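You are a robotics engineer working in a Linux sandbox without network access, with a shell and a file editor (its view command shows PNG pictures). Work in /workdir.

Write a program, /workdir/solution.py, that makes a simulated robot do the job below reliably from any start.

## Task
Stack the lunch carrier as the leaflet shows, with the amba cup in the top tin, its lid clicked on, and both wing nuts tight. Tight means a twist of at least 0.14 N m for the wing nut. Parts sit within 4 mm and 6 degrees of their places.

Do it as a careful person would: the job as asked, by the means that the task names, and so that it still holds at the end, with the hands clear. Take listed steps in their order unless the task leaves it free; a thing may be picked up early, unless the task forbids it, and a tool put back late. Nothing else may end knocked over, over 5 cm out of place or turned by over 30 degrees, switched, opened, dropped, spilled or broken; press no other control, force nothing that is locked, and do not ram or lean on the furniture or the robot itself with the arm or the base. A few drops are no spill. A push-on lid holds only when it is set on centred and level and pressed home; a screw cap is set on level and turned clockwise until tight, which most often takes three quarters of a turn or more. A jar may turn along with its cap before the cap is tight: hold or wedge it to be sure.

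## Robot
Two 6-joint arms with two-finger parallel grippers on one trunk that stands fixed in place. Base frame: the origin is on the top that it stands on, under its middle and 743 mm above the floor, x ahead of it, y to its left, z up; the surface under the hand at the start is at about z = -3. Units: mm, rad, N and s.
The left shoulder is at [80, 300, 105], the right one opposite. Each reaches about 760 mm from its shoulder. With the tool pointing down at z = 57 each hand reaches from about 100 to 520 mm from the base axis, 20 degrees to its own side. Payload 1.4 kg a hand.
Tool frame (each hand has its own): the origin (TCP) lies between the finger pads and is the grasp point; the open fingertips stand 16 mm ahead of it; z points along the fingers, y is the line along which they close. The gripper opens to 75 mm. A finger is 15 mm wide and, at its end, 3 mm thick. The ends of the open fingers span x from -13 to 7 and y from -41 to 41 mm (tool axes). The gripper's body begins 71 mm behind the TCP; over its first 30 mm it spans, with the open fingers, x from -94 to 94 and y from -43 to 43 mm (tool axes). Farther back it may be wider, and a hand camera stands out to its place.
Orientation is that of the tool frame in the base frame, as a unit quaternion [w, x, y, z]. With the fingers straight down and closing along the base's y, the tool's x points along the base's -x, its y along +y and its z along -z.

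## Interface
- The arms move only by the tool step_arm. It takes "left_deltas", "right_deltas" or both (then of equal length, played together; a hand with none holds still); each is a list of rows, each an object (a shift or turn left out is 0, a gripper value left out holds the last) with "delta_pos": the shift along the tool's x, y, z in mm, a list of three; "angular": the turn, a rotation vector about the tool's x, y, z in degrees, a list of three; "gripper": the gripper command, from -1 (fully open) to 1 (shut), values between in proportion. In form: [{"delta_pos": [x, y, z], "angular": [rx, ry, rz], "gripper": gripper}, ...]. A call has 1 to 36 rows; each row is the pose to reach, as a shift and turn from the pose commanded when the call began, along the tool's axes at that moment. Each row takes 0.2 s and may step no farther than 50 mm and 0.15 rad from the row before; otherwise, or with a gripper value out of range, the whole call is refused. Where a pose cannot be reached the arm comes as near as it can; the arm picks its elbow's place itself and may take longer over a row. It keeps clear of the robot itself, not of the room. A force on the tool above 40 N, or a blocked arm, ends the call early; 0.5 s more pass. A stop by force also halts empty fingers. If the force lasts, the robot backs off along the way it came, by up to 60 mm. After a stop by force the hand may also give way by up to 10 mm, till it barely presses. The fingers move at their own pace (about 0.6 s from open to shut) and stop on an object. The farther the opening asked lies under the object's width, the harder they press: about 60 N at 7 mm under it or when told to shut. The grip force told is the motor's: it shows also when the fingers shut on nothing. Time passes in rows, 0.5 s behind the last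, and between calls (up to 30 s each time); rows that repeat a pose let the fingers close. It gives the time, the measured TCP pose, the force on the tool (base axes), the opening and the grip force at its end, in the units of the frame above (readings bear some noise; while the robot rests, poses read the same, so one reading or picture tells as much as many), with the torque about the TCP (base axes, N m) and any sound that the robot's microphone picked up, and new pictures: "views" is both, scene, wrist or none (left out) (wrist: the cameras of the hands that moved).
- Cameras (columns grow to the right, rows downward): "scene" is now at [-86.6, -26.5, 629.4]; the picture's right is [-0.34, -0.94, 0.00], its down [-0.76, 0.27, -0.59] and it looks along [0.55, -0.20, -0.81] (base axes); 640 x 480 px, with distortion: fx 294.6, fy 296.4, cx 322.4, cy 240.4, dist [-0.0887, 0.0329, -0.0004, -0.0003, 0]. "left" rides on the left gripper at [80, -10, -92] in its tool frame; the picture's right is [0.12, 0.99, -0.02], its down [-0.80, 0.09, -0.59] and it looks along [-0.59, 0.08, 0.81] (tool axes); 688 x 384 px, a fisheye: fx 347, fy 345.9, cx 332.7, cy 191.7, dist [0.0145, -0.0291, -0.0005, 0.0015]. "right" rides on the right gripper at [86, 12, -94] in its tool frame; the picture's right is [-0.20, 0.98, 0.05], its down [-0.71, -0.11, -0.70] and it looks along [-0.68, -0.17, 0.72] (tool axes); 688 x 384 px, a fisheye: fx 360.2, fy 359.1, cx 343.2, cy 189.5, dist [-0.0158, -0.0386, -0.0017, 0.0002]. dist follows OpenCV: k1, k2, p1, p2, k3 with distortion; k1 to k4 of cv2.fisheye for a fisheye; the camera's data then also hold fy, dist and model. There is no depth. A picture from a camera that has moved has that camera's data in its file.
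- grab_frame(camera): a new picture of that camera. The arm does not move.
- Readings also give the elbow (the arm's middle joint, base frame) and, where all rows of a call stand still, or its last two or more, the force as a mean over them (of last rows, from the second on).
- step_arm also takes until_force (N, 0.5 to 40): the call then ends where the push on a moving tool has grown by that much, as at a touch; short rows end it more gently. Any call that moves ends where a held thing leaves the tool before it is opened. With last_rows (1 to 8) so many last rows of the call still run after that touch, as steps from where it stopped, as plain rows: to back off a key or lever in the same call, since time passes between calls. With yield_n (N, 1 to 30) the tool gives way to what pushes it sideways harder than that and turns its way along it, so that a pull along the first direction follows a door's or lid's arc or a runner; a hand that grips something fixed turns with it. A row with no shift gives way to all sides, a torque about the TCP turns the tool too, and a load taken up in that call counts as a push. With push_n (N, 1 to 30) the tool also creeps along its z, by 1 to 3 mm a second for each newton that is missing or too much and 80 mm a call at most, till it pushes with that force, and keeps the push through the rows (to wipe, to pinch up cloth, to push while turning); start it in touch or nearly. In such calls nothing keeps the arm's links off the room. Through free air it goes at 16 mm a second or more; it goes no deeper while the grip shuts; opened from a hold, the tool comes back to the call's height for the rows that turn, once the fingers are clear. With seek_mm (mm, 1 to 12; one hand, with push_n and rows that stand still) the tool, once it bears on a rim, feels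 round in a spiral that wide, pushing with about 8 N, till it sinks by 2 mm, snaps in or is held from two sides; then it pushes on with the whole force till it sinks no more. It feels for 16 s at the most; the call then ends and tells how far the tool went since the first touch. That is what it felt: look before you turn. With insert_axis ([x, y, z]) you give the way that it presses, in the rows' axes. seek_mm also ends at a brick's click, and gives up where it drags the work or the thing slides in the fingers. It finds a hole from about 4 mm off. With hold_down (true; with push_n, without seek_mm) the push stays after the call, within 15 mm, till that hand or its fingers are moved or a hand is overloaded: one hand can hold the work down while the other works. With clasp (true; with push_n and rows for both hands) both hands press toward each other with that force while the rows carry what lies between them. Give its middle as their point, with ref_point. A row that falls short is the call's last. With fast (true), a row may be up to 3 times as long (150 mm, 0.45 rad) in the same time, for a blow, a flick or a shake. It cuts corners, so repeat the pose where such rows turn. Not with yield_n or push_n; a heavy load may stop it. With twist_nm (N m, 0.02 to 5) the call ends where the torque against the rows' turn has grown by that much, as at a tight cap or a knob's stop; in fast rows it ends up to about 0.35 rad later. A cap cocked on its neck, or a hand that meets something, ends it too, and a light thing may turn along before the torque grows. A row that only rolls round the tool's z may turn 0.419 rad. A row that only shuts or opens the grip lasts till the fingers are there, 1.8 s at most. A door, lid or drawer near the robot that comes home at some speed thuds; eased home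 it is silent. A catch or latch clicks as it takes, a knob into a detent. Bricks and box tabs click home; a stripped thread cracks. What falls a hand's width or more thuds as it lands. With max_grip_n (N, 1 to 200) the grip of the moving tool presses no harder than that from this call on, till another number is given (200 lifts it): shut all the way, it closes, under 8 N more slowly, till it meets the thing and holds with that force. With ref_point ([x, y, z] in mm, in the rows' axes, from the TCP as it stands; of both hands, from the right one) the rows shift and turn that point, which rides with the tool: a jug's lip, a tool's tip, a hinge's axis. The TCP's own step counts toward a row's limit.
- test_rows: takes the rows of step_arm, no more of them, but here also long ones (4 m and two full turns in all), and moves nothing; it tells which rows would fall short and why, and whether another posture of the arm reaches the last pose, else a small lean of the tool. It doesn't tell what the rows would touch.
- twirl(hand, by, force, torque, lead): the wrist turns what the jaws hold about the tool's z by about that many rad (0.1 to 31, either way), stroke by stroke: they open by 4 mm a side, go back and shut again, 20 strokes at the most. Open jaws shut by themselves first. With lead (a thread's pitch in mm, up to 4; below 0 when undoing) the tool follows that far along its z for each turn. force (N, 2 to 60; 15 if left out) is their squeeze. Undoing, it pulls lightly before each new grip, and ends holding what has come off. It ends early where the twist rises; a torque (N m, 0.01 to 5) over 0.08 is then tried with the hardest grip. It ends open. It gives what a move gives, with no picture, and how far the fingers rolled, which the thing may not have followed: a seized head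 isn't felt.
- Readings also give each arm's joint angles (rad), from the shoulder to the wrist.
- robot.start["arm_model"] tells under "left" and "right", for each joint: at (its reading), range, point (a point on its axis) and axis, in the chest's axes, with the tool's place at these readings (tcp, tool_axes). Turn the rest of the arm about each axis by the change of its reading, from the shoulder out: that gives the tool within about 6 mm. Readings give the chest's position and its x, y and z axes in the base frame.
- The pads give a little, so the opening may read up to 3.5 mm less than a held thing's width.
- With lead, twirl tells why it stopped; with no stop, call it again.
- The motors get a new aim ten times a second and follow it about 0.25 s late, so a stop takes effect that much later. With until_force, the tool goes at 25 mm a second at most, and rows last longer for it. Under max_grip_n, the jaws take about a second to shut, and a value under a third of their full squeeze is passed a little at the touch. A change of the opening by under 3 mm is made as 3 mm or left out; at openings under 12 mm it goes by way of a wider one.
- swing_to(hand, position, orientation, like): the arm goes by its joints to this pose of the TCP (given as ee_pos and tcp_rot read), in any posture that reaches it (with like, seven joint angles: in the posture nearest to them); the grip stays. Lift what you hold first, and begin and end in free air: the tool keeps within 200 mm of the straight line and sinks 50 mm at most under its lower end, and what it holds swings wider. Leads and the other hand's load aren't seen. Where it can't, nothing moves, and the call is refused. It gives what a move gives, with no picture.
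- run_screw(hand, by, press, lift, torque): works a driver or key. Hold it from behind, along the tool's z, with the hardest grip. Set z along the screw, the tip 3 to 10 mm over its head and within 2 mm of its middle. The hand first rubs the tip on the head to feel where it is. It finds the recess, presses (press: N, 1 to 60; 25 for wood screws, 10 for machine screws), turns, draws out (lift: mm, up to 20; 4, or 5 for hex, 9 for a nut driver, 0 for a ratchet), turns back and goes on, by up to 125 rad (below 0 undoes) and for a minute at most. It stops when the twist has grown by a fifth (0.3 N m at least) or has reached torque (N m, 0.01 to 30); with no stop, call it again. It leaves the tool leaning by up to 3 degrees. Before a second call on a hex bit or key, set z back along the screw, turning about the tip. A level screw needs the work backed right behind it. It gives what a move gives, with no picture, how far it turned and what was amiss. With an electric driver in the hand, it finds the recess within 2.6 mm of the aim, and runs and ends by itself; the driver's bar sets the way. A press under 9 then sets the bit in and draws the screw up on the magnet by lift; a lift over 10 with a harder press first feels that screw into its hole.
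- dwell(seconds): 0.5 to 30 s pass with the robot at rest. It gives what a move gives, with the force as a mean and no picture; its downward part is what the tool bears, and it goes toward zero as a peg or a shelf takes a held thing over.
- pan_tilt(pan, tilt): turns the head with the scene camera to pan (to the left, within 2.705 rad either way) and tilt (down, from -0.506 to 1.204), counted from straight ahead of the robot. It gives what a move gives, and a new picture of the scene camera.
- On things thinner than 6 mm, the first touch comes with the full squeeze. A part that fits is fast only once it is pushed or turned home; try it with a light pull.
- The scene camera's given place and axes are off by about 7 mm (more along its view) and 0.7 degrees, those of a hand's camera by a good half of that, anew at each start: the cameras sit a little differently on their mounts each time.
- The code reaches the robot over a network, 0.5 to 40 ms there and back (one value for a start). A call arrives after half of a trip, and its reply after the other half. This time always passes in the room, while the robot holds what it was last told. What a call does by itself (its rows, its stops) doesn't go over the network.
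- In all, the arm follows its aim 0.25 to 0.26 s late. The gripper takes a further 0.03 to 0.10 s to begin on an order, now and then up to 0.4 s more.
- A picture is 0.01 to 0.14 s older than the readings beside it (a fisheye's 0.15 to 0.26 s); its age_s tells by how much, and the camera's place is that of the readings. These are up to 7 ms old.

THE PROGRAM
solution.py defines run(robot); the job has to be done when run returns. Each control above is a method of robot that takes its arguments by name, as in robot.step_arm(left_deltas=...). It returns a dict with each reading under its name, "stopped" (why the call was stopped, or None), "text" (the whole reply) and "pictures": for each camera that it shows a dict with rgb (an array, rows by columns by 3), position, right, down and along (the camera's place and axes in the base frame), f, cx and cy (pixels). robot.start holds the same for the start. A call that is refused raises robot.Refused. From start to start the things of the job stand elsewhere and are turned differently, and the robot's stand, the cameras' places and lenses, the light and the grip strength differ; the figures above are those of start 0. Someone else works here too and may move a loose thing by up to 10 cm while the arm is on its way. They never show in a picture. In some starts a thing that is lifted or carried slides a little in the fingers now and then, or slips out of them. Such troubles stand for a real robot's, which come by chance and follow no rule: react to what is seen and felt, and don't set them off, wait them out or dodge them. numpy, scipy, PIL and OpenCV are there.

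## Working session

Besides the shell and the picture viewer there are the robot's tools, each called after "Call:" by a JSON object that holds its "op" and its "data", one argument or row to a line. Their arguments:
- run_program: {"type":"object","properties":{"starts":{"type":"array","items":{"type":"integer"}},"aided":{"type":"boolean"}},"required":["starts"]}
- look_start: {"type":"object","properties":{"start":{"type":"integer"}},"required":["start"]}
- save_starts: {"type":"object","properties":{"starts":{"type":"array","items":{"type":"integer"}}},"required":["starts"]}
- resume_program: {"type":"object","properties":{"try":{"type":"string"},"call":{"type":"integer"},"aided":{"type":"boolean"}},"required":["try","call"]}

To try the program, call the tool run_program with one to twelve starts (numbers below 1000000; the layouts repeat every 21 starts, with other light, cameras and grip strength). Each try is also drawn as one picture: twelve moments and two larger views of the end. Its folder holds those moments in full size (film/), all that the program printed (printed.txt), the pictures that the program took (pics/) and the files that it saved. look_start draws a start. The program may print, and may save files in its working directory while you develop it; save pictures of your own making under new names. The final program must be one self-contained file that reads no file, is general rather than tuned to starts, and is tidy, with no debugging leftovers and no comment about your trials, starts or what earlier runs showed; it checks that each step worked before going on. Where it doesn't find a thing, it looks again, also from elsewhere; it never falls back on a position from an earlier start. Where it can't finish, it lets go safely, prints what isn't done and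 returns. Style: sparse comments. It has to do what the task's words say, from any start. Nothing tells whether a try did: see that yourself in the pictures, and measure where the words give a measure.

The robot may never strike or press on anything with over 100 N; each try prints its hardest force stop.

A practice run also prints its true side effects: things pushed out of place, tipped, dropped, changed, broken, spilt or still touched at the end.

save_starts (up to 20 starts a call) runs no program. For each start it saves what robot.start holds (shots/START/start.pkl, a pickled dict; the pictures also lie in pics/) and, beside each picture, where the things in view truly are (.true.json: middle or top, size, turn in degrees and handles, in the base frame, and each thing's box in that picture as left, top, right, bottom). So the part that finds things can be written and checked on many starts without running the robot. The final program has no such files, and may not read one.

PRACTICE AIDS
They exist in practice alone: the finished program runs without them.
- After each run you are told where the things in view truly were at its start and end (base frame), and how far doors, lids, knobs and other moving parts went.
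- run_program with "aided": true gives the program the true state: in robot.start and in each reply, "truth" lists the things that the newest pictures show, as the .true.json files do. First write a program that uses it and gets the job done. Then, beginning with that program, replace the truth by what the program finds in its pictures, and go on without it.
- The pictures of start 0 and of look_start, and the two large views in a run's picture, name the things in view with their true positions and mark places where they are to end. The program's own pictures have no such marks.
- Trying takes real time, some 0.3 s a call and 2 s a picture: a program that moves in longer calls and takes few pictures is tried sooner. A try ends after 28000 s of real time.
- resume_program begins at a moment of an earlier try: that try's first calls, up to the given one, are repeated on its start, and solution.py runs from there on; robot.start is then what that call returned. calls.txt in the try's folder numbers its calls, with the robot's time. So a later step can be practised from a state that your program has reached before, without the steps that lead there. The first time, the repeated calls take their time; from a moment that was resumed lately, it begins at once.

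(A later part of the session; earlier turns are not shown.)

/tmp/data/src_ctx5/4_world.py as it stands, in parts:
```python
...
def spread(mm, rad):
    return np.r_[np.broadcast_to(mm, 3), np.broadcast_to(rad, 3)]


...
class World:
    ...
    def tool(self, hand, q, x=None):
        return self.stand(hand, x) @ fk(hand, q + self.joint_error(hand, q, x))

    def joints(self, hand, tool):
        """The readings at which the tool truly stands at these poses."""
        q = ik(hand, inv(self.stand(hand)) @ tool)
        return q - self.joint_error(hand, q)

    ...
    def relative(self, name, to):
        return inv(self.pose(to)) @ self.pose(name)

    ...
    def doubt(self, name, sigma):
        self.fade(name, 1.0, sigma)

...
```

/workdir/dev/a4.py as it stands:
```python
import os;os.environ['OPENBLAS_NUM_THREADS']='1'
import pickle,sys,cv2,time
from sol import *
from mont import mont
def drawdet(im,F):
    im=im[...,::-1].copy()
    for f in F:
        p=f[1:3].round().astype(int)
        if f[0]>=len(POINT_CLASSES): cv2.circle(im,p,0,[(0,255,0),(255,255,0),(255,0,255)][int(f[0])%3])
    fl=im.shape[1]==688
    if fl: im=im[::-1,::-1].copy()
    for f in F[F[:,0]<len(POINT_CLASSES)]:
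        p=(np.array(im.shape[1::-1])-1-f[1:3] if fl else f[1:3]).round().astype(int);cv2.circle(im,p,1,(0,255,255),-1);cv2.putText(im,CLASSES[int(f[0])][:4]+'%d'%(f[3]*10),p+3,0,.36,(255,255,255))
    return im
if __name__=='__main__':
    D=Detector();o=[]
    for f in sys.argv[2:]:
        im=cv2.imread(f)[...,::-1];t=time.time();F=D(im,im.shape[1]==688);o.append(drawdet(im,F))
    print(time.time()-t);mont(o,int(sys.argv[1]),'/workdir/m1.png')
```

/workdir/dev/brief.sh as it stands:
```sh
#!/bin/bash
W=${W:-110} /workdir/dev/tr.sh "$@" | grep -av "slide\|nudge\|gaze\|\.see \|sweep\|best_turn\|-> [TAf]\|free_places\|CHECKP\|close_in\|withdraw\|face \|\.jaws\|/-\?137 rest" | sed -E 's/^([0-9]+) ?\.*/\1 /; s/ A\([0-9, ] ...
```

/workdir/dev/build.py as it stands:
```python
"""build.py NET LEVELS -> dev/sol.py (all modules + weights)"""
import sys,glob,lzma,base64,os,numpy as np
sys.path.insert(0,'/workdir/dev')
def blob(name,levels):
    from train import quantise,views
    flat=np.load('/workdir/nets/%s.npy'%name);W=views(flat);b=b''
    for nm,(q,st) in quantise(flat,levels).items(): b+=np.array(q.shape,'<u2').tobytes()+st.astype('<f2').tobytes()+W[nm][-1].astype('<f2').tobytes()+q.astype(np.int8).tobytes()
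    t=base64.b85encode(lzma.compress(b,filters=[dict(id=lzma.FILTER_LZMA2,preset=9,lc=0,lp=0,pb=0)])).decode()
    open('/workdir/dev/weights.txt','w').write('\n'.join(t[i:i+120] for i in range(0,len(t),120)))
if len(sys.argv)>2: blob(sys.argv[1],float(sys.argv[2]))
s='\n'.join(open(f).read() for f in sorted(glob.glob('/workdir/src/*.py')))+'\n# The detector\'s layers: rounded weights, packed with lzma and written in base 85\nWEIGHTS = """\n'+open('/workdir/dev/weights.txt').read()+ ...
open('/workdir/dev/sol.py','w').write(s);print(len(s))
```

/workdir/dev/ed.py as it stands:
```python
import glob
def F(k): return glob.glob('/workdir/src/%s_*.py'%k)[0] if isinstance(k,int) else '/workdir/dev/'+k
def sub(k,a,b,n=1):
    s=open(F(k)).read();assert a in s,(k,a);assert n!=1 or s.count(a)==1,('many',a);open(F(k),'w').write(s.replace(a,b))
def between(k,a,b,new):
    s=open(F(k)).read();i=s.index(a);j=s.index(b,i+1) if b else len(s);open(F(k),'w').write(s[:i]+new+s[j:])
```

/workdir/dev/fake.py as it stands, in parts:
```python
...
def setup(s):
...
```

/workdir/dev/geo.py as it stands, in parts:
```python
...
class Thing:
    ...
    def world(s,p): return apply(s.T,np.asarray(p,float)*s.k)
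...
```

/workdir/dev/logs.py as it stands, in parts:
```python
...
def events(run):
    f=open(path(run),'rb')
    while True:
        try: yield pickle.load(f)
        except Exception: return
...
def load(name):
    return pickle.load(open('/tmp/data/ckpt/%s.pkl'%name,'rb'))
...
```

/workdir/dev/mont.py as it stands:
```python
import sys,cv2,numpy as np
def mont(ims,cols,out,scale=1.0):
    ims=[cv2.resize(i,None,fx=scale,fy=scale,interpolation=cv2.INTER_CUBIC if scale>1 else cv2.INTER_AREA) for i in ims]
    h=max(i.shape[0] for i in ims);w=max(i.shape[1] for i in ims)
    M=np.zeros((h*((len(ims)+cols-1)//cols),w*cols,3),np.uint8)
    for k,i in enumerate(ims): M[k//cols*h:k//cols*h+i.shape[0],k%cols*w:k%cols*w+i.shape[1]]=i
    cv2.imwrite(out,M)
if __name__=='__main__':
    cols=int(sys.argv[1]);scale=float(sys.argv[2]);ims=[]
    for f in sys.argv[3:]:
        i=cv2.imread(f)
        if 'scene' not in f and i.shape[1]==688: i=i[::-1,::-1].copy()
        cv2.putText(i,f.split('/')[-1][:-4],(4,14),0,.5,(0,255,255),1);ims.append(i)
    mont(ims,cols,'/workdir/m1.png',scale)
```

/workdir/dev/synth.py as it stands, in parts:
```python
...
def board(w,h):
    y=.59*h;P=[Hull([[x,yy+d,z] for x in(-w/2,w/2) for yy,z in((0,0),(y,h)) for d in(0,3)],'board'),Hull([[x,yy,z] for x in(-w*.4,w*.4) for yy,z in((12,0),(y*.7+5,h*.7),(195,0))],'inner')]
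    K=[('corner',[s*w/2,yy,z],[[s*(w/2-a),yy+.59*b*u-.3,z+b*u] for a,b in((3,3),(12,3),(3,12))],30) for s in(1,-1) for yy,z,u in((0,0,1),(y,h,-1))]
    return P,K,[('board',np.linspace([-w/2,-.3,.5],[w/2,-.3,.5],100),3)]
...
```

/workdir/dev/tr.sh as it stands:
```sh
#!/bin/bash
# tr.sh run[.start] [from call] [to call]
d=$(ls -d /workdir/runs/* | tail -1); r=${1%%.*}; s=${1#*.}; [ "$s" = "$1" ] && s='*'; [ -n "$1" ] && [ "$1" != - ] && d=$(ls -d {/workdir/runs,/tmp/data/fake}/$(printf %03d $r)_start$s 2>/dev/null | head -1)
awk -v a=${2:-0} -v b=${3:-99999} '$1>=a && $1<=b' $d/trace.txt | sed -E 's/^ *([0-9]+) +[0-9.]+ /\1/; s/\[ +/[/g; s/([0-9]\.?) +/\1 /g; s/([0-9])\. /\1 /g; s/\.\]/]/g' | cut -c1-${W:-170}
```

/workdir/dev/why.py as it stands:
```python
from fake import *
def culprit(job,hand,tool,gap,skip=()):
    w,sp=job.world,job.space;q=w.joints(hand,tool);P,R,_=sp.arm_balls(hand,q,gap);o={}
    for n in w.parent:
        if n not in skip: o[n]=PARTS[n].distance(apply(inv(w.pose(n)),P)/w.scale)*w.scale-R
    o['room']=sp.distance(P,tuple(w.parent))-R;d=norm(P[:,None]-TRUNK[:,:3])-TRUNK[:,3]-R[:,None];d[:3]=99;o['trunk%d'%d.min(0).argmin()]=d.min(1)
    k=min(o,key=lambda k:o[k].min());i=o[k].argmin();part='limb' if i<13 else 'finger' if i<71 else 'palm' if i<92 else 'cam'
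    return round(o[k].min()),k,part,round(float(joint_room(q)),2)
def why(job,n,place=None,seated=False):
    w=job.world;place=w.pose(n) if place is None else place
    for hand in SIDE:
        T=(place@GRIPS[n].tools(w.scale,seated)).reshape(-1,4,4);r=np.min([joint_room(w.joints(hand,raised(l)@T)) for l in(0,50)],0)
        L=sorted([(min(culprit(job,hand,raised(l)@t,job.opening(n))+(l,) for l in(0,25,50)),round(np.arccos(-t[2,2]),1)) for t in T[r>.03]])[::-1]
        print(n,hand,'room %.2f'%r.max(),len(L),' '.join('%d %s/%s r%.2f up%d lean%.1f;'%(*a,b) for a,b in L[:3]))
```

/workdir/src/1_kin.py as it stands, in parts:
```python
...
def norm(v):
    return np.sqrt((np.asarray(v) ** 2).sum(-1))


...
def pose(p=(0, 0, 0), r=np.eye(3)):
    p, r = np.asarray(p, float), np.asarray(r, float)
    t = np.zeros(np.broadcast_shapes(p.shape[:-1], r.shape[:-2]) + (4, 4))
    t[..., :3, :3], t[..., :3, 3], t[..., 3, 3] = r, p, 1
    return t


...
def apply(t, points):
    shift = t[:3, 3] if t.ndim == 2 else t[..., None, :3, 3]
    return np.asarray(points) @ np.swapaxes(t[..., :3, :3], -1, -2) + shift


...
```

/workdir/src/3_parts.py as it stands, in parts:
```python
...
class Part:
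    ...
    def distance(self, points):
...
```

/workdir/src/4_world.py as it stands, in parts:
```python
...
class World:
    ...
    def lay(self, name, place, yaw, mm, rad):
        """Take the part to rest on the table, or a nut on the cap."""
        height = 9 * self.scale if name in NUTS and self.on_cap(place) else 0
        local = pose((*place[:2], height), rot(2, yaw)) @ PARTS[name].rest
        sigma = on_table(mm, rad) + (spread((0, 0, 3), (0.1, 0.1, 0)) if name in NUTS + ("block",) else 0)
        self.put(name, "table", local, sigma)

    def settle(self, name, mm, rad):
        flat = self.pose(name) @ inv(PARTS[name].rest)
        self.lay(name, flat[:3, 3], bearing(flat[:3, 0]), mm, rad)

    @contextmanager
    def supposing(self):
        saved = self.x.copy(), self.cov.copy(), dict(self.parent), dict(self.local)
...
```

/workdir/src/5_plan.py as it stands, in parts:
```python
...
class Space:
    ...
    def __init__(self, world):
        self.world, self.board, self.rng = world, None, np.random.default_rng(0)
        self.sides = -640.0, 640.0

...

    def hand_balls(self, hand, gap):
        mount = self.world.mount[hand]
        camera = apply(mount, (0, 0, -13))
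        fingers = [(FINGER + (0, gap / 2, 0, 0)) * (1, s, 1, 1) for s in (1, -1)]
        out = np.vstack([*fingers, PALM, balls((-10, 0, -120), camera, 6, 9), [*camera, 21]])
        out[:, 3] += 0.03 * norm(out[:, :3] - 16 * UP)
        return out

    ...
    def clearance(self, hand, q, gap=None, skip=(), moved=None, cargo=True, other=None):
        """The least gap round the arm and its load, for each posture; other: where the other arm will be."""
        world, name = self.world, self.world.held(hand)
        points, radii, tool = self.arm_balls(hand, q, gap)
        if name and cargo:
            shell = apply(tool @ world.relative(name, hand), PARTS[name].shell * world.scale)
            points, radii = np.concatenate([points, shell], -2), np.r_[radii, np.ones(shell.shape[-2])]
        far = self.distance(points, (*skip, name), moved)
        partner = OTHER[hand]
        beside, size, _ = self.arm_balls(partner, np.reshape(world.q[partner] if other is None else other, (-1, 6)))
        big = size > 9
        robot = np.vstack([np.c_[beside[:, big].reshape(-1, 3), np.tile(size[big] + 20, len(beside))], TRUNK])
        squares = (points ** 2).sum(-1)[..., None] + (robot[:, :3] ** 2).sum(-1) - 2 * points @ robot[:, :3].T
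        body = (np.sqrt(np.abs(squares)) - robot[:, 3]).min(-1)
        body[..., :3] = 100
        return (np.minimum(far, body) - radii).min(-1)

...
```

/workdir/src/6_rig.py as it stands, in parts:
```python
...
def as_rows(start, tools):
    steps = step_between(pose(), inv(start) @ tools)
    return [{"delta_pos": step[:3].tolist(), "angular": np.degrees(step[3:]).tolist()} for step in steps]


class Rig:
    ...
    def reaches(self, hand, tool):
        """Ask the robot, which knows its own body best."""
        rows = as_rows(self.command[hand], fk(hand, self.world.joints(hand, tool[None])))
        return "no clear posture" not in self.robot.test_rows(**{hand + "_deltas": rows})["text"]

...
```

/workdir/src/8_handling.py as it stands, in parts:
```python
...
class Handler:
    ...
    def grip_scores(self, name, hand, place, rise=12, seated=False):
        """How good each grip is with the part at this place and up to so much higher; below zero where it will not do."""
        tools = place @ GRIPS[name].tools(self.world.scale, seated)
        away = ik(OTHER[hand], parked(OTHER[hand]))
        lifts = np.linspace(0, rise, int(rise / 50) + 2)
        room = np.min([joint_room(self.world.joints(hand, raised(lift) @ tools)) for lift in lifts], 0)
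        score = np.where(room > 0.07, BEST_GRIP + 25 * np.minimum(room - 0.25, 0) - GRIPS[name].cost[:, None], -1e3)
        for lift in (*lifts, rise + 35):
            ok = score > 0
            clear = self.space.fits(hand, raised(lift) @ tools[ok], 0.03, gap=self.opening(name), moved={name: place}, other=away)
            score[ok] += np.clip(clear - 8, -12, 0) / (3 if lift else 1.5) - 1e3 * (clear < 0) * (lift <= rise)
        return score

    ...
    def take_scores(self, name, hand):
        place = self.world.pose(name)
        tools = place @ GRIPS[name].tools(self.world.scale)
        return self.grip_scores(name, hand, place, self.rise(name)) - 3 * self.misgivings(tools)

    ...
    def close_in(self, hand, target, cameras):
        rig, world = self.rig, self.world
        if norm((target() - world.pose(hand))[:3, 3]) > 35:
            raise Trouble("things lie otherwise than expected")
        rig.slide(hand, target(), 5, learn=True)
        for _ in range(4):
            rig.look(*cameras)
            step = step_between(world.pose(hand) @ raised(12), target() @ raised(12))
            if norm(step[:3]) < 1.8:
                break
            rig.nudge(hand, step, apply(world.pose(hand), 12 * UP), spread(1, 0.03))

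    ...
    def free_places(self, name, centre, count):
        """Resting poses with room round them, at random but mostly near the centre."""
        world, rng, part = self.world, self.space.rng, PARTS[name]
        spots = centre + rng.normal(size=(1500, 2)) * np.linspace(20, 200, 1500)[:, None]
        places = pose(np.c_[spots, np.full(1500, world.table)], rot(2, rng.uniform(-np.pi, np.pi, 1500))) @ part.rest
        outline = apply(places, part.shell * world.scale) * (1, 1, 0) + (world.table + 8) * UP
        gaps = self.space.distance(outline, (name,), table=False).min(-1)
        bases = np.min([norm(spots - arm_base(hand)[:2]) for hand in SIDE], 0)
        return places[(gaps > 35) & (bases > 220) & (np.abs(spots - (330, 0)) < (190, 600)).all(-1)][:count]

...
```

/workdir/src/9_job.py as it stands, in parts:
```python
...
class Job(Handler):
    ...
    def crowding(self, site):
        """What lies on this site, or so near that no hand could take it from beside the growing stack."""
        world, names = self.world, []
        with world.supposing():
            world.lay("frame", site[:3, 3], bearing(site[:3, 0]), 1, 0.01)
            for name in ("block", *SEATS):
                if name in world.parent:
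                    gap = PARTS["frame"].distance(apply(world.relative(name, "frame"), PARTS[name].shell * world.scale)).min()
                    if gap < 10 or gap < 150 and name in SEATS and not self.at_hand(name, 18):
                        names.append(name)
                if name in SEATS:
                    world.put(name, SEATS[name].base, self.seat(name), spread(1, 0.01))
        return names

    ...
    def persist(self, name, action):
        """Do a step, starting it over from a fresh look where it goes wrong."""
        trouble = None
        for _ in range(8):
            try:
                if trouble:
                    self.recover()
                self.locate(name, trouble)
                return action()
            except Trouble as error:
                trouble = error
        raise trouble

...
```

```bash
cd /workdir/dev; cat ../train_c.log | tail -3; (nohup nice python3 label.py 29.24 29.26 29.23 29.28 29.40 29.38 > /tmp/label.log 2>&1 &); ./brief.sh 29.31 14 130 | cut -c1-3000; echo; ./brief.sh 29.39 14 50 | cut -c1-1200
```

```text
0.57 step 4679 heat 0.608 curve 0.331 pt 2.01 cv 0.89
0.71 step 6010 heat 0.578 curve 0.315 pt 1.98 cv 0.87
0.86 step 7227 heat 0.545 curve 0.286 pt 1.93 cv 0.84
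14 steps;14 -> <generator object Job.steps at 0x7fa447f;14 persist frame;14 locate frame None;15 place_frame;15 fetch_away blue;15 persist blue;15 locate blue None;16 stage blue;16 shift blue [30.2 30.1 30.1];16 pick blue right T[5 52 49]/0;16 reaches right T[352 -48 47]/129;17 ! test_rows  every row is in reach;17 travel right T[339 -32 87]/129 24.9;26  -> 4;29 set_down blue right T[321 -481 -1]/-140;29 travel right T[349 -525 72]/-138;34 release blue right table;36 ! step_arm  heard: thud;36  -> 20.8;38 shift frame;38 pick frame left T[-66 3 85]/108;39 reaches left T[213 86 79]/169;40 ! test_rows  every row is in reach;40 travel left T[175 93 101]/169 39.5;49 TROUBLE things lie otherwise than expected;49 recover;49 let_go;54 locate frame things lie otherwise than expected;55 place_frame;55 shift frame;55 pick frame left T[-66 3 84]/108;55 reaches left T[309 145 82]/-169;56 ! test_rows  every row is in reach;56 travel left T[271 139 104]/-169 39.4;75  -> 3;78 set_down frame left T[314 0 -82]/89;78 travel left T[313 -66 31]/-159;83 release frame left table;85  -> 36;86 DONE standing the frame within reach [([326.0, 8.0, 104.0], 92.0, 0)] [([326.0, 8.0, 104.0], 92.0, 0)];86 persist red;86 locate red None;87 stack red;87 take red;87 pick red left T[-5 53 49]/11;87 reaches left T[254 385 47]/-70;88 ! test_rows  left hand would fall short: row 1 (row 1: joint 6 at its end (1 is at the shoulder); short;88 travel left T[257 377 90]/-70 24.9;88 TROUBLE no free way for the left arm;88 recover;88 let_go;88 TROUBLE no free way for the left arm;88 TROUBLE no free way for the left arm;88 recover;88 let_go;93 locate red no free way for the left arm;94 stack red;94 take red;94 pick red left T[5 53 49]/0;94 reaches left T[255 375 48]/-82;95 ! test_rows  every row is in reach;95 travel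 left T[258 355 88]/-82 24.9;110  -> 0;111  -> 25;111 TROUBLE the fingers missed the red;111 recover;111 let_go;116 locate red the fingers missed the red;117 stack red;117 take red;117 pick red left T[5 53 49]/0;117 reaches left T[255 375 48]/-81;118 ! test_rows  every row is in reach;118 travel left T[258 354 88]/-81 24.9;127  -> 0;128  -> 25;128 TROUBLE the fingers missed the red;128 recover;128 let_go;

14 steps;14 -> <generator object Job.steps at 0x7fd73df;14 persist frame;14 locate frame None;15 place_frame;15 shift frame;15 pick frame right T[-68 -3 88]/-91;15 reaches right T[395 -161 88]/160;16 ! test_rows  every row is in reach;16 travel right T[371 -153 118]/160 39.7;28  -> 5.3;31 set_down frame right T[292 40 -0]/89;31 travel right T[288 108 112]/179;32 ! step_arm stopped in row 8 (right hand): the held thing left the tool; the commanded pose is now the m;32 anchor right;33 TROUBLE stopped in row 8 (right hand): the held thing left the tool; the commanded pose is now the meas;33 recover;33 let_go;34  -> 36.1;40 locate frame stopped in row 8 (right hand): the held ;41 place_frame;41 shift frame;41 pick frame right T[68 -3 89]/-105;41 reaches right T[397 -200 92]/144;42 ! test_rows  every row is in reach;42 travel right T[366 -178 115]/144 39.7;45 TROUBLE the frame lies otherwise than expected;45 recover;45 let_go;50 locate frame the frame lies otherwise than expected;
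```

```bash
cd /workdir/dev; cat label.py
```

```text
"""label.py RUN... -> /tmp/data/real"""
from snap import *
from replay import Cache
import geo
def statics(Z):
    o={}
    for s in Z:
        for t in s['truth'] or []:
            if t['name'] in('peg block','lunch carrier leaflet'): o[NAMES[t['name']]]=t
        s['static']=dict(o)
def make(sh,found):
    s=refit(sh,found);cam=sh['cam'];lens=s.lens[cam];lens.fish=lens.fisheye;lens.f=lens.focal;C=s.camera(cam);TH=[];names=[]
    for n in s.parent:
        if n!='block': TH.append(geo.Thing(n,geo.build(n.split()[-1]),s.pose(n),s.scale))
    for h in SIDE:
        q=read_joints(h,sh['reply']);TH+=[geo.Thing(h,geo.hand_model(s.gap[h],MOUNT[h],h==cam),s.pose(h)),geo.Thing('arm',geo.arm_model(h,q),np.eye(4))]
    for n,t in sh['static'].items():
        T=pose(t['centre'],rot(2,np.radians(t['yaw'])));a,b,c=np.array(t['size'])/2
        if n=='block': TH.append(geo.Thing(n,([geo.box((-a,-b,-c),(a,b,c),'x')],[('block',[k*.8*a,0,0],[[k*x*a,0,0] for x in(.95,.76,.58)],24) for k in(1,-1)],[]),T))
        else: TH.append(geo.Thing(n,([geo.Hull([[x,y+d,z] for x in(-a,a) for y,z in((0,0),(1.18*c,2*c)) for d in(0,3)],'x')],[],[('board',np.linspace([-a,-.3,.5],[a,-.3,.5],100),3)]),T@pose((0,-b,-c))))
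    owner,label,place,outline=s.model();pix,jac,zoom,ahead=s.project(cam,owner,place,s.x);sig=np.sqrt(((jac@s.cov)*jac).sum((1,2)))
    K,Cv=geo.labels(TH,lens,C,tuple(lens.size[::-1]));ins=ahead&(pix>0).all(1)&(pix<lens.size).all(1)
    q={n:np.median(sig[ins&(owner==n)]/np.maximum(zoom[ins&(owner==n)],1)) for n in set(owner[ins].tolist())}
    sure={n:q[n]<1.3 and(n in s.listed or s.seen.get(n,0)>1 or n==cam) for n in q}
    for k in K:
        if CLASSES[int(k[0])]=='block':
            if cam!='scene' and s.score<3: k[3]=.25
            continue
        m=np.nonzero((label==k[0])&(outline<0))[0];i=m[norm(pix[m]-k[1:3]).argmin()]
        if k[3]>.1 and not(sure.get(owner[i]) and sig[i]<2*max(zoom[i],1)): k[3]=.25;k[4]=max(k[4],3*sig[i]+8)
    for c in range(5):
        m=Cv[:,0]==c;j=np.nonzero((label==21+c)&ahead)[0]
        if m.any() and len(j):
            ok=np.array([sure.get(o,False) for o in owner[j[cKDTree(pix[j]).query(Cv[m,1:3])[1]]]]);Cv[m,3]*=ok|(np.arange(m.sum())%2==0)
    if cam!='scene': m=Cv[:,0]==5;Cv[m,3]*=np.arange(m.sum())%2
    s.q=q;s.sure=sure;vis=[n for n in q if n in PARTS and n!='block']
    listed=[NAMES[t['name']] for t in sh['truth'] if NAMES.get(t['name']) in PARTS and t['name']!='peg block']
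    s.good=max([t['tilt'] for t in sh['truth'] if t['name']=='carrier frame']+[0])<15 and len(listed)<=len(s.listed-{'block'}) and (s.score>1.5 or not vis) and 'board' in sh['static']
    return K,Cv,s
def prepare(run):
    global MOUNT
    Z=shots(run);statics(Z);r=next(events(run))[3];MOUNT={h:inv(fk(h,read_joints(h,r)))@camera_pose(r['pictures'][h]) for h in SIDE};return Z,Cache(run)
def draw(im,K,Cv,z=1):
    im=cv2.resize((255*(im/255)**.75).astype(np.uint8),None,fx=z,fy=z,interpolation=cv2.INTER_CUBIC);P=lambda u:(((u+.5)*z-.5)*16).astype(int)
    for c in Cv[Cv[:,3]>0][::2]: cv2.circle(im,P(c[1:3]),6,(0,255,0),-1,cv2.LINE_AA,4)
    for k in K[K[:,3]>.1]: cv2.circle(im,P(k[1:3]),28,(255,0,0) if k[3]>.35 else (0,0,255),1,cv2.LINE_AA,4)
    return im
if __name__=='__main__':
  for run in sys.argv[1:]:
    Z,D=prepare(run);last={};n=bad=0;tag=os.path.basename(path(run))[:-4].replace('_start','.')
    for f in glob.glob('/tmp/data/real/%s_*'%tag): os.remove(f)
    for sh in Z:
        cam=sh['cam'];V=inv(sh['camera']);key=np.concatenate([apply(V@sh['poses'].get(k,np.eye(4)),np.eye(3)*(12 if k in NUTS else 40)).ravel() for k in PARTS])
        old=last.setdefault(cam,[])
        if old and np.abs(np.array(old)-key).max(1).min()<(60 if cam=='scene' else 9): continue
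        try: K,Cv,s=make(sh,D.get(sh['n'],cam,sh['pic']))
        except Exception as e: bad+=1;continue
        if not s.good: bad+=1;continue
        old.append(key);f='/tmp/data/real/%s_%d'%(tag,sh['n']);np.save(f+'.npy',dec(sh['pic'])['rgb']);pickle.dump((K,Cv),open(f+'.lab','wb'));n+=1
    D.save();print(run,len(Z),'kept',n,'bad',bad,flush=True)
```

```bash
cd /workdir/dev; pkill -f '[l]abel.py'; python3 build.py c 12; cat go_train.sh; ls /tmp/data/real | sed 's/_.*//' | sort | uniq -c | awk '{printf "%s:%d ",$2,$1/2}'
```

```text
400874
#!/bin/bash
cd /workdir/dev; WD=${WD:-.3} OW=${OW:-2} EVERY=${EVERY:-600} nohup nice -n 10 python3 train.py "$@" > /workdir/train_$1.log 2>&1 &
024.1:52 024.12:19 024.4:54 025.11:177 025.13:212 025.2:13 026.3:38 027.10:236 027.12:176 027.14:310 027.15:428 027.16:295 027.2:398 027.6:228 027.7:398 027.8:331 027.9:362 029.24:20 
```

```bash
cd /workdir/dev; (nohup nice python3 label.py 29.24 29.26 29.23 29.28 29.40 29.38 > /tmp/label.log 2>&1 &) ;(nohup nice python3 label.py 27.2 27.6 27.7 27.8 27.9 27.10 27.12 27.14 27.15 27.16 26.3 25.11 25.13 25.2 24.1 24.12 24.4 > /tmp/label2.log 2>&1 &); W=150 ./tr.sh 29.31 30 49 | grep -a "see\|slide\|nudge" | sed -E 's/(see [a-z]+).*\|/\1/' | tr '\n' ';' | cut -c1-1800; python3 view.py 29.31 2 m 16 31 33 37
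```

```text
31.......see right frame[0 -0.2 -0.2 0.5] blue[0.1 -0 -0 -0.1];31.......slide right T[349 -525 57]/-138 mm=10;33.......see right frame[0 -0.2 -0.2 0.5] blue[0.1 0.1 0.3 -0.1];33.......slide right T[350 -525 45]/-137 mm=4;36........slide right T[353 -527 92]/-137;38.......see right frame[0 -0 -2.4 0 ];42......see scene frame[0 -0 -0.6 -0 ];43....see left frame[0 -0 -0.7 0.2];43....slide left T[194 90 92]/169;45......see scene frame[-0.5 0.5 -0.5 -0.4];46....see left frame[-0.4 0.5 -0.5 -0.6];46....slide left T[205 87 86]/169;48......see scene frame[0 -0 -0.1 -0 ];49....see left frame[0.5 -0.1 -1 -2 ];
```

View /workdir/m1.png

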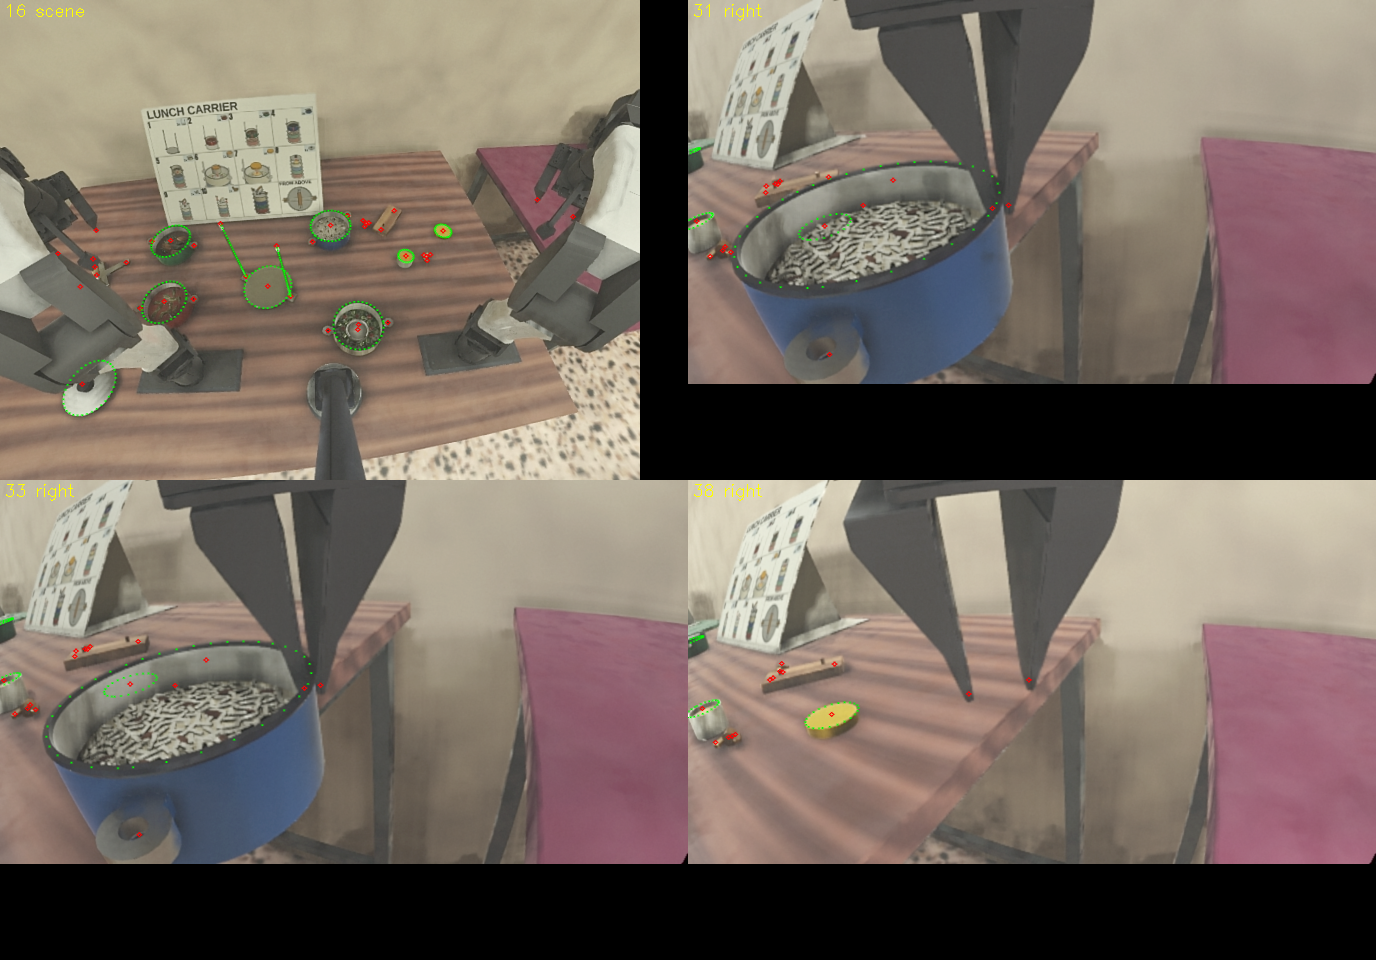

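```bash
cd /workdir/dev; python3 - <<'EOF'
from logs import *
n=-1
for e in events('29.39'):
    if e[0]=='call':
        n+=1
        if 28<=n<=45: print(n,e[1][:4],e[3].get('t'),[(t['centre'],t['yaw'],t['tilt']) for t in e[3].get('truth') or [] if t['name']=='carrier frame'] if e[3].get('pictures') else e[3].get('right_ee_pos'),end=';')
EOF
python3 view.py 29.39 2 z 31 41; ./brief.sh 29.38 344 360 | cut -c1-500
```

```text
28 step 40.7 [395.4, -157.3, 92.5];29 grab None [([380.0, -227.0, 112.0], -107.0, 0)];30 step 42.7 [392.5, -160.5, 129.0];31 grab None [([377.0, -230.0, 148.0], -107.0, 1)];32 step 45.8 [359.6, 9.3, 179.0];33 swin 46.6 [361.6, 5.8, 182.1];34 step 47.7 [362.1, 4.1, 183.1];35 step 49.5 [326.1, 10.1, 197.8];36 step 55.0 [248.4, -482.9, 238.1];37 pan_ 56.6 [([406.0, -171.0, 132.0], -97.0, 19)];38 pan_ 58.3 [([406.0, -171.0, 132.0], -97.0, 19)];39 pan_ 60.1 [([406.0, -171.0, 132.0], -97.0, 19)];40 pan_ 61.8 [([406.0, -171.0, 132.0], -97.0, 19)];41 pan_ 64.1 [([406.0, -171.0, 132.0], -97.0, 19)];42 test None None;43 step 70.5 [362.9, -172.6, 113.6];44 pan_ 71.6 [([406.0, -171.0, 132.0], -97.0, 19)];45 grab None [([406.0, -171.0, 132.0], -97.0, 19)];344 sits cup;344 DONE fitting the cup [([325.0, -54.0, 143.0], 36.0, 0)] [([324.0, -55.0, 103.0], 96.0, 0)];344 persist cap;344 locate cap None;345 close_cup;345 stack cap;345 clear_cap;345 take cap;345 stage cap;345 drag cap;345 TROUBLE the cap is out of reach;345 recover;345 let_go;351 locate cap the cap is out of reach;351 search cap;356 close_cup;356 stack cap;356 clear_cap;356 take cap;356 stage cap;356 drag cap;356 TROUBLE the cap is out of reach;356 recover;356 let_go;360 locate cap the c
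```

View /workdir/m1.png

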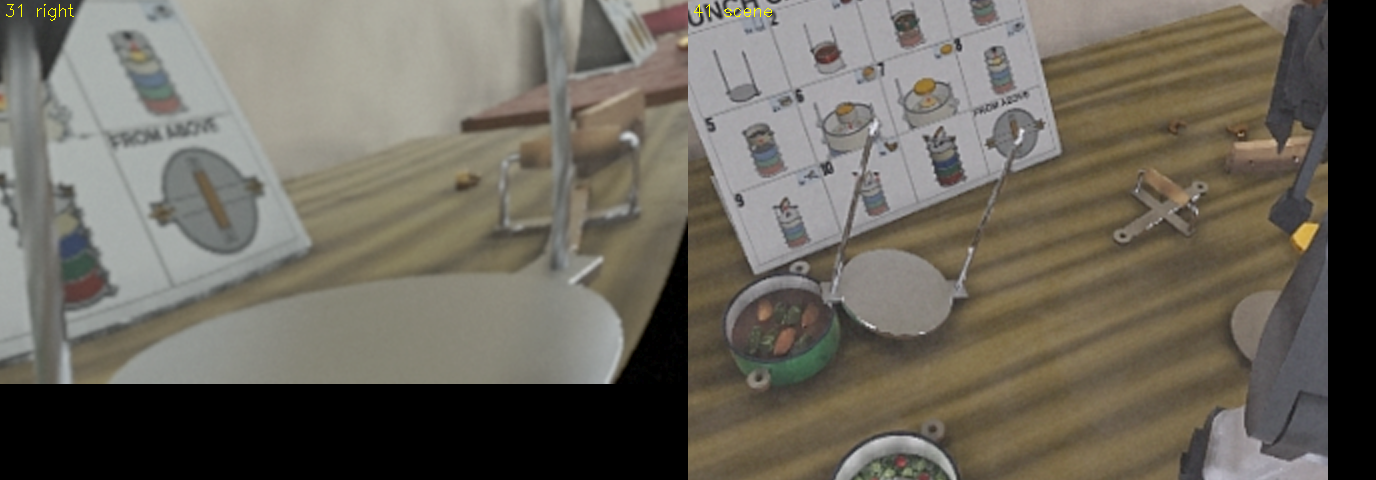

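```bash
cd /workdir/dev; cat > troubles.sh <<'EOF'
#!/bin/bash
for d in /workdir/runs/$(printf %03d $1)_start*; do echo -n "${d##*start}: "; grep -a TROUBLE $d/trace.txt | sed -E 's/^ *([0-9]+) +[0-9.]+ \.*TROUBLE/\1/; s/stopped in row [0-9]+ \([a-z ]+\): //; s/; the commanded.*//; s/ the / /g; s/lies? otherwise than expected/moved/' | cut -c1-50 | head -${2:-8} | tr '\n' ';'; echo; done
EOF
chmod +x troubles.sh; ./troubles.sh 29 6; python3 - <<'EOF'
from why import *
from logs import load
setup(0);job=load('029.38_344');w=job.world;why(job,'cap');print(job.space.board[0][:2,3],job.space.board[1],w.pose('block')[:3],w.pose('cap')[:3,3],w.x[w.slot['right','base']][:3])
EOF
```

```text
23: 94 left arm fell short;603 fingers missed nut;627 fingers missed nut;659 left arm fell short;665 nut is out of reach;
24: 418 no grip suits cap;1105 out of reach;1191 out of reach;
26: 342 cap moved;420 no free way for left arm;945 second nut is out of reach;969 held thing left tool;978 second nut moved;
28: 399 cap moved;479 left arm fell short;494 left arm fell short;
31: 49 things moved;88 no free way for left arm;88 no free way for left arm;88 no free way for left arm;111 fingers missed red;128 fingers missed red;
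38: 345 cap is out of reach;356 cap is out of reach;365 cap is out of reach;374 cap is out of reach;383 cap is out of reach;392 cap is out of reach;
39: 33 held thing left tool;45 frame moved;55 frame moved;65 frame moved;75 frame moved;85 frame moved;
40: 
cap left room -1.00 0 
cap right room 0.21 4 -15 room/finger r0.07 up50 lean0.8; -16 room/finger r0.21 up50 lean0.8; -17 block/cam r0.25 up0 lean0.8;
[ 573.03 -194.81] 254.28271911448587 [[   0.8     0.6     0.01  471.91]
 [  -0.6     0.8    -0.01 -475.  ]
 [  -0.01    0.      1.     -6.96]] [ 674.2  -505.4    -2.16] [ 3.91 -3.22 -2.08]
```

```bash
cd /workdir/dev; sed -i 's/grep -av "slide/grep -av "every row is\\|reaches\\|let_go\\|persist\\|locate\\|slide/' brief.sh; W=230 ./tr.sh 29.23 90 94 | grep -av see | tail -4; W=230 ./tr.sh 29.28 470 494 | grep -a "!\|pick\|slide\|travel"; echo; ./tr.sh 29.23 585 603 | sed -E 's/(see [a-z]+).*\| frame[^]]*\]/\1/' | cut -c1-90 | tr '\n' ';'; echo; ./brief.sh 29.24 1088 1106;  ./brief.sh 29.24 1160 1192
```

```text
94.recover
94..let_go
94..withdraw left [0 0 1] 105
94...slide left T[410 34 235]/79
471.....! test_rows  every row is in reach
471....travel left T[45 153 71]/156 42.5
473....slide left T[58 148 49]/159
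475....slide left T[60 147 39]/153
477.....slide left T[63 145 30]/154 5 learn=True
478......! step_arm  left hand out of reach, approached as far as the arm can: row 1 (row 1: the arm would meet the robot's body; short by 10.0 mm and 0.052 rad)
479..travel left T[250 480 230]/-137 rest=1
485...pick lid left T[-2 -4 32]/-120
486.....! test_rows  left hand would fall short: row 1 (row 1: joint 4 at its end (1 is at the shoulder); short by 283.0 mm and 1.658 rad; another posture of the arm reaches the last pose)
486....travel left T[92 146 70]/7 42.5
488....slide left T[81 145 50]/8
490....slide left T[76 145 39]/8
492.....slide left T[72 144 30]/9 5 learn=True
493......! step_arm  left hand out of reach, approached as far as the arm can: row 2 (row 2: the arm would meet the robot's body; short by 7.0 mm and 0.017 rad)
494..travel left T[250 480 230]/-137 rest=1

585....reaches left T[59 -74 6]/166;586.....! test_rows  every row is in reach;586.... -> True;586....travel left T[84 -79 43]/166 45.5;588....see left nut[0 0.1 -0.4 0 ];588....slide left T[72 -76 24]/167;590....see left nut[0.1 0.1 -0.4 0 ];590....slide left T[65 -75 14]/167;592....see left nut[0.1 0.1 -0.4 0 ];592....close_in left fn (left);592.....slide left T[60 -74 6]/167 5 learn=True;594.....see left nut[0.1 0.1 -0.4 0 ];594.....nudge left [-4.1 -0.7 -1.2 0 -0 -0 ] [57.4 -71.4 -2.4] [1 1 1 0 0 0];596.....see left nut[0.1 0.1 -0.4 0.1];596.....nudge left [-3.9 -0.6 -1.2 -0 -0 -0 ] [57.2 -71.5 -2.5] [1 1 1 0 0 0];598.....see left nut[0.1 0.1 -0.4 0.1];598.....nudge left [-4 -0.7 -1.1 -0 -0 -0 ] [57.2 -71.4 -2.5] [1 1 1 0 0 0];600.....see left nut[0 0.1 -0.4 0.1];600.....nudge left [-3.8 -0.6 -1.2 -0 -0 -0 ] [57.1 -71.5 -2.4] [1 1 1 0 0 0];601....jaws left 0 max_grip_n=40;602.... -> 0;602....jaws left 45.5;603....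 -> 45;603....TROUBLE the fingers missed the nut;603.recover;603..let_go;603..travel left T[250 480 230]/-137 rest=1;
1089  -> 0;1089 travel right T[634 -435 34]/79;1098 inspect [536 -429.2 -5 ] 200;1098 go_and_see right [536 -429.2 -5 ] 200 (0.9,1.45);1098 travel right T[531 -485 93]/41 75;1100 stage second nut;1100 shift second nut;1100 pick second nut right T[0 12 10]/-90;1101 travel right T[536 -436 52]/159 46.9;1105 TROUBLE out of reach;1105 recover;
1162 align second nut right 0.8;1191 TROUBLE out of reach;1191 recover;
```

```bash
cd /workdir/dev; cat > st.sh <<'EOF'
#!/bin/bash
# st.sh run from to : compact trace with errors
W=400 /workdir/dev/tr.sh "$@" | grep -av "every row is\|reaches\|let_go\|persist\|-> True\|-> fn\|CHECKP" | sed -E 's/(see [a-z]+).*\|/\1/; s/ \[[0-9. ]* 0 0 0 ?\]$//; s/^([0-9]+)\.*/\1 /; s/ learn=True//; s/(nudge [a-z]+ \[[^]]*\]).*/\1/; s/ left/ L/; s/ right/ R/' | cut -c1-${W:-90} | tr '\n' ';'; echo
EOF
chmod +x st.sh; W=200 ./st.sh 29.23 89 93; ./st.sh 29.24 1102 1105; ./st.sh 29.24 1165 1191 | sed -E 's/[0-9]+ see [^;]*;//g'; python3 view.py 29.23 2 m 594 600
```

```text
89 see R frame[-0.2 0 0.2 -0.9] red[-0 -0 0.4 0.1];89 slide L T[407 34 140]/79 mm=6;91 see L frame[-0 -0.2 0.1 -0.4] red[0.1 0.3 -0.1 0.2];92 see R frame[0 0.1 0.1 -0.5] red[0.5 0.3 0.4 0.2];92 slide L T[408 35 115]/79 mm=6;93 ! step_arm  L hand out of reach, approached as far as the arm can: row 4 (row 4: the arm would meet the other arm; short by 6.0 mm and 0.0 rad);93 anchor L;
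1103 see R frame[0.3 -0.2 -0.6 0.6] second nut[-0.1 0 -0.1 -0 ];1103 slide R T[543 -439 29]/158;1105 see R frame[0.3 -0.2 -0.6 0.6] second nut[-0.2 0.1 -0 -0.2];1105 slide R T[548 -441 18]/158;1105 TROUBLE out of reach;1105 recover;1105 travel R T[250 -480 230]/137 rest=1;
1167 nudge R [0.2 2.1 2.4 0 -0.1 0 ];1170 nudge R [0.6 3.1 2.4 0 -0.1 -0 ];1173 nudge R [0.6 2.9 2.5 0.1 -0.1 -0 ];1176 nudge R [0.4 2.9 2.1 0.1 -0.1 -0.1];1179 nudge R [0.3 2.6 2.1 0.1 -0.1 -0.1];1182 nudge R [0.2 2.3 2 0 -0.1 -0.1];1185 nudge R [0.1 0.4 2.7 0 -0 -0.1];1188 nudge R [0.2 -1.2 1.9 0 -0 -0.1];1191 slide R T[296 147 208]/-5 mm=3;1191 TROUBLE out of reach;1191 recover;1191 withdraw R [0 0 1] 17.8;1191 slide R T[296 147 236]/-10;
```

View /workdir/m1.png

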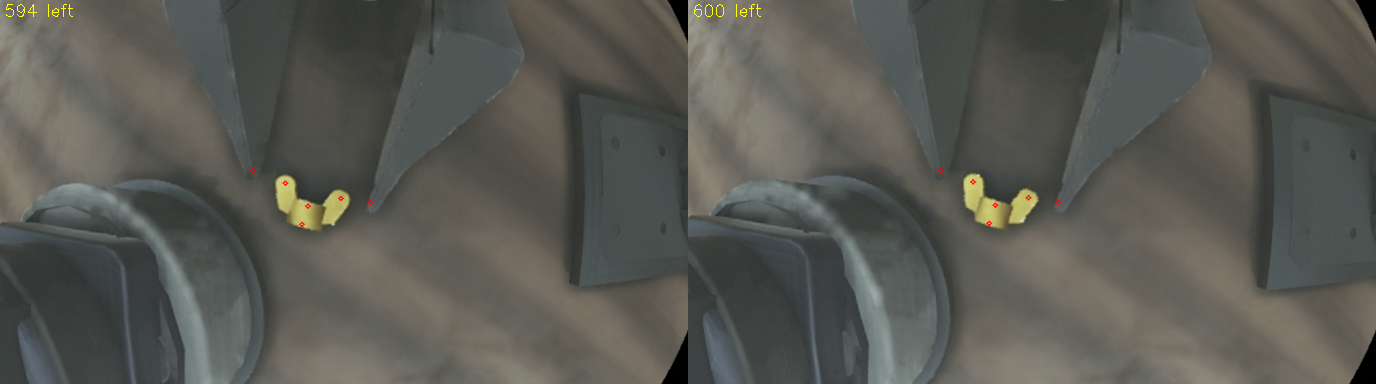

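```bash
cd /workdir/dev; python3 - <<'EOF'
from ed import *
sub(5,'size[big] + 20','size[big] + 32')
sub(6,'''        rows = as_rows(self.command[hand], fk(hand, self.world.joints(hand, tool[None])))
''','''        tool = fk(hand, self.world.joints(hand, tool))
        rows = as_rows(self.command[hand], pose(-10 * tool[:3, 3] / norm(tool[:3, 3])) @ tool[None])
''')
sub(8,'''        for _ in range(4):
            scores = np.array([self.take_scores(name, hand) + later[hand][:, None] for hand in SIDE])''','''        fair = max(scores.max() for scores in later.values()) - 5 - len(self.failed)
        later = {hand: np.where(scores > fair, scores, -1e3) for hand, scores in later.items()}
        for _ in range(6):
            scores = np.array([self.take_scores(name, hand) + later[hand][:, None] for hand in SIDE])''')
sub(8,'25 * np.minimum(room - 0.25, 0)','30 * np.minimum(room - 0.3, 0)')
sub(9,'''        trouble = None
        for _ in''','''        trouble, self.failed = None, []
        for _ in''')
between(5,'        self.sides = -640','    def hand_balls','''        self.sides, self.bench = (-640.0, 640.0), (-330.0, 330.0)

    def widen(self):
        """The table is sure to reach as far as the arms' feet and the tins; other work may stand beyond the parts."""
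        across = {name: self.world.pose(name)[1, 3] for name in self.world.parent}
        sides = [*self.sides, *(y + np.sign(y) * 110 for y in across.values())]
        bench = [*self.bench, *(across.get(name, 0) for name in TINS)]
        self.sides, self.bench = (min(sides), max(sides)), (min(bench), max(bench))

''')
sub(8,'''        return places[(gaps > 35) & (bases > 220) & (np.abs(spots - (330, 0)) < (190, 600)).all(-1)][:count]''','''        safe = ((spots > (140, self.space.bench[0])) & (spots < (520, self.space.bench[1]))).all(-1)
        return places[(gaps > 35) & (bases > 200) & safe][:count]''')
sub(4,'''        self.put(name, "table", local, sigma)
''','''        self.put(name, "table", local, sigma)
        if not height and any(self.gap_between(name, other) < 2 for other in self.parent
                              if other != name and self.parent[other] == "table"):
            self.doubt(name, spread((0, 0, 12), (0.25, 0.25, 0)))

    def gap_between(self, name, other):
        return PARTS[other].distance(apply(self.relative(name, other), PARTS[name].shell * self.scale) / self.scale).min()
''')
sub(9,'PARTS["frame"].distance(apply(world.relative(name, "frame"), PARTS[name].shell * world.scale)).min()','world.gap_between(name, "frame")')
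EOF
python3 build.py; sleep 400; cat /tmp/label.log /tmp/label2.log | tr '\n' ';'
```

```text
401725
29.24 702 kept 380 bad 32;29.26 612 kept 353 bad 16;29.23 683 kept 409 bad 17;29.28 672 kept 392 bad 4;29.40 581 kept 334 bad 13;29.38 263 kept 154 bad 5;27.2 678 kept 421 bad 10;27.6 369 kept 232 bad 5;27.7 705 kept 444 bad 27;27.8 525 kept 358 bad 16;27.9 628 kept 381 bad 25;27.10 383 kept 243 bad 15;27.12 281 kept 178 bad 2;
```

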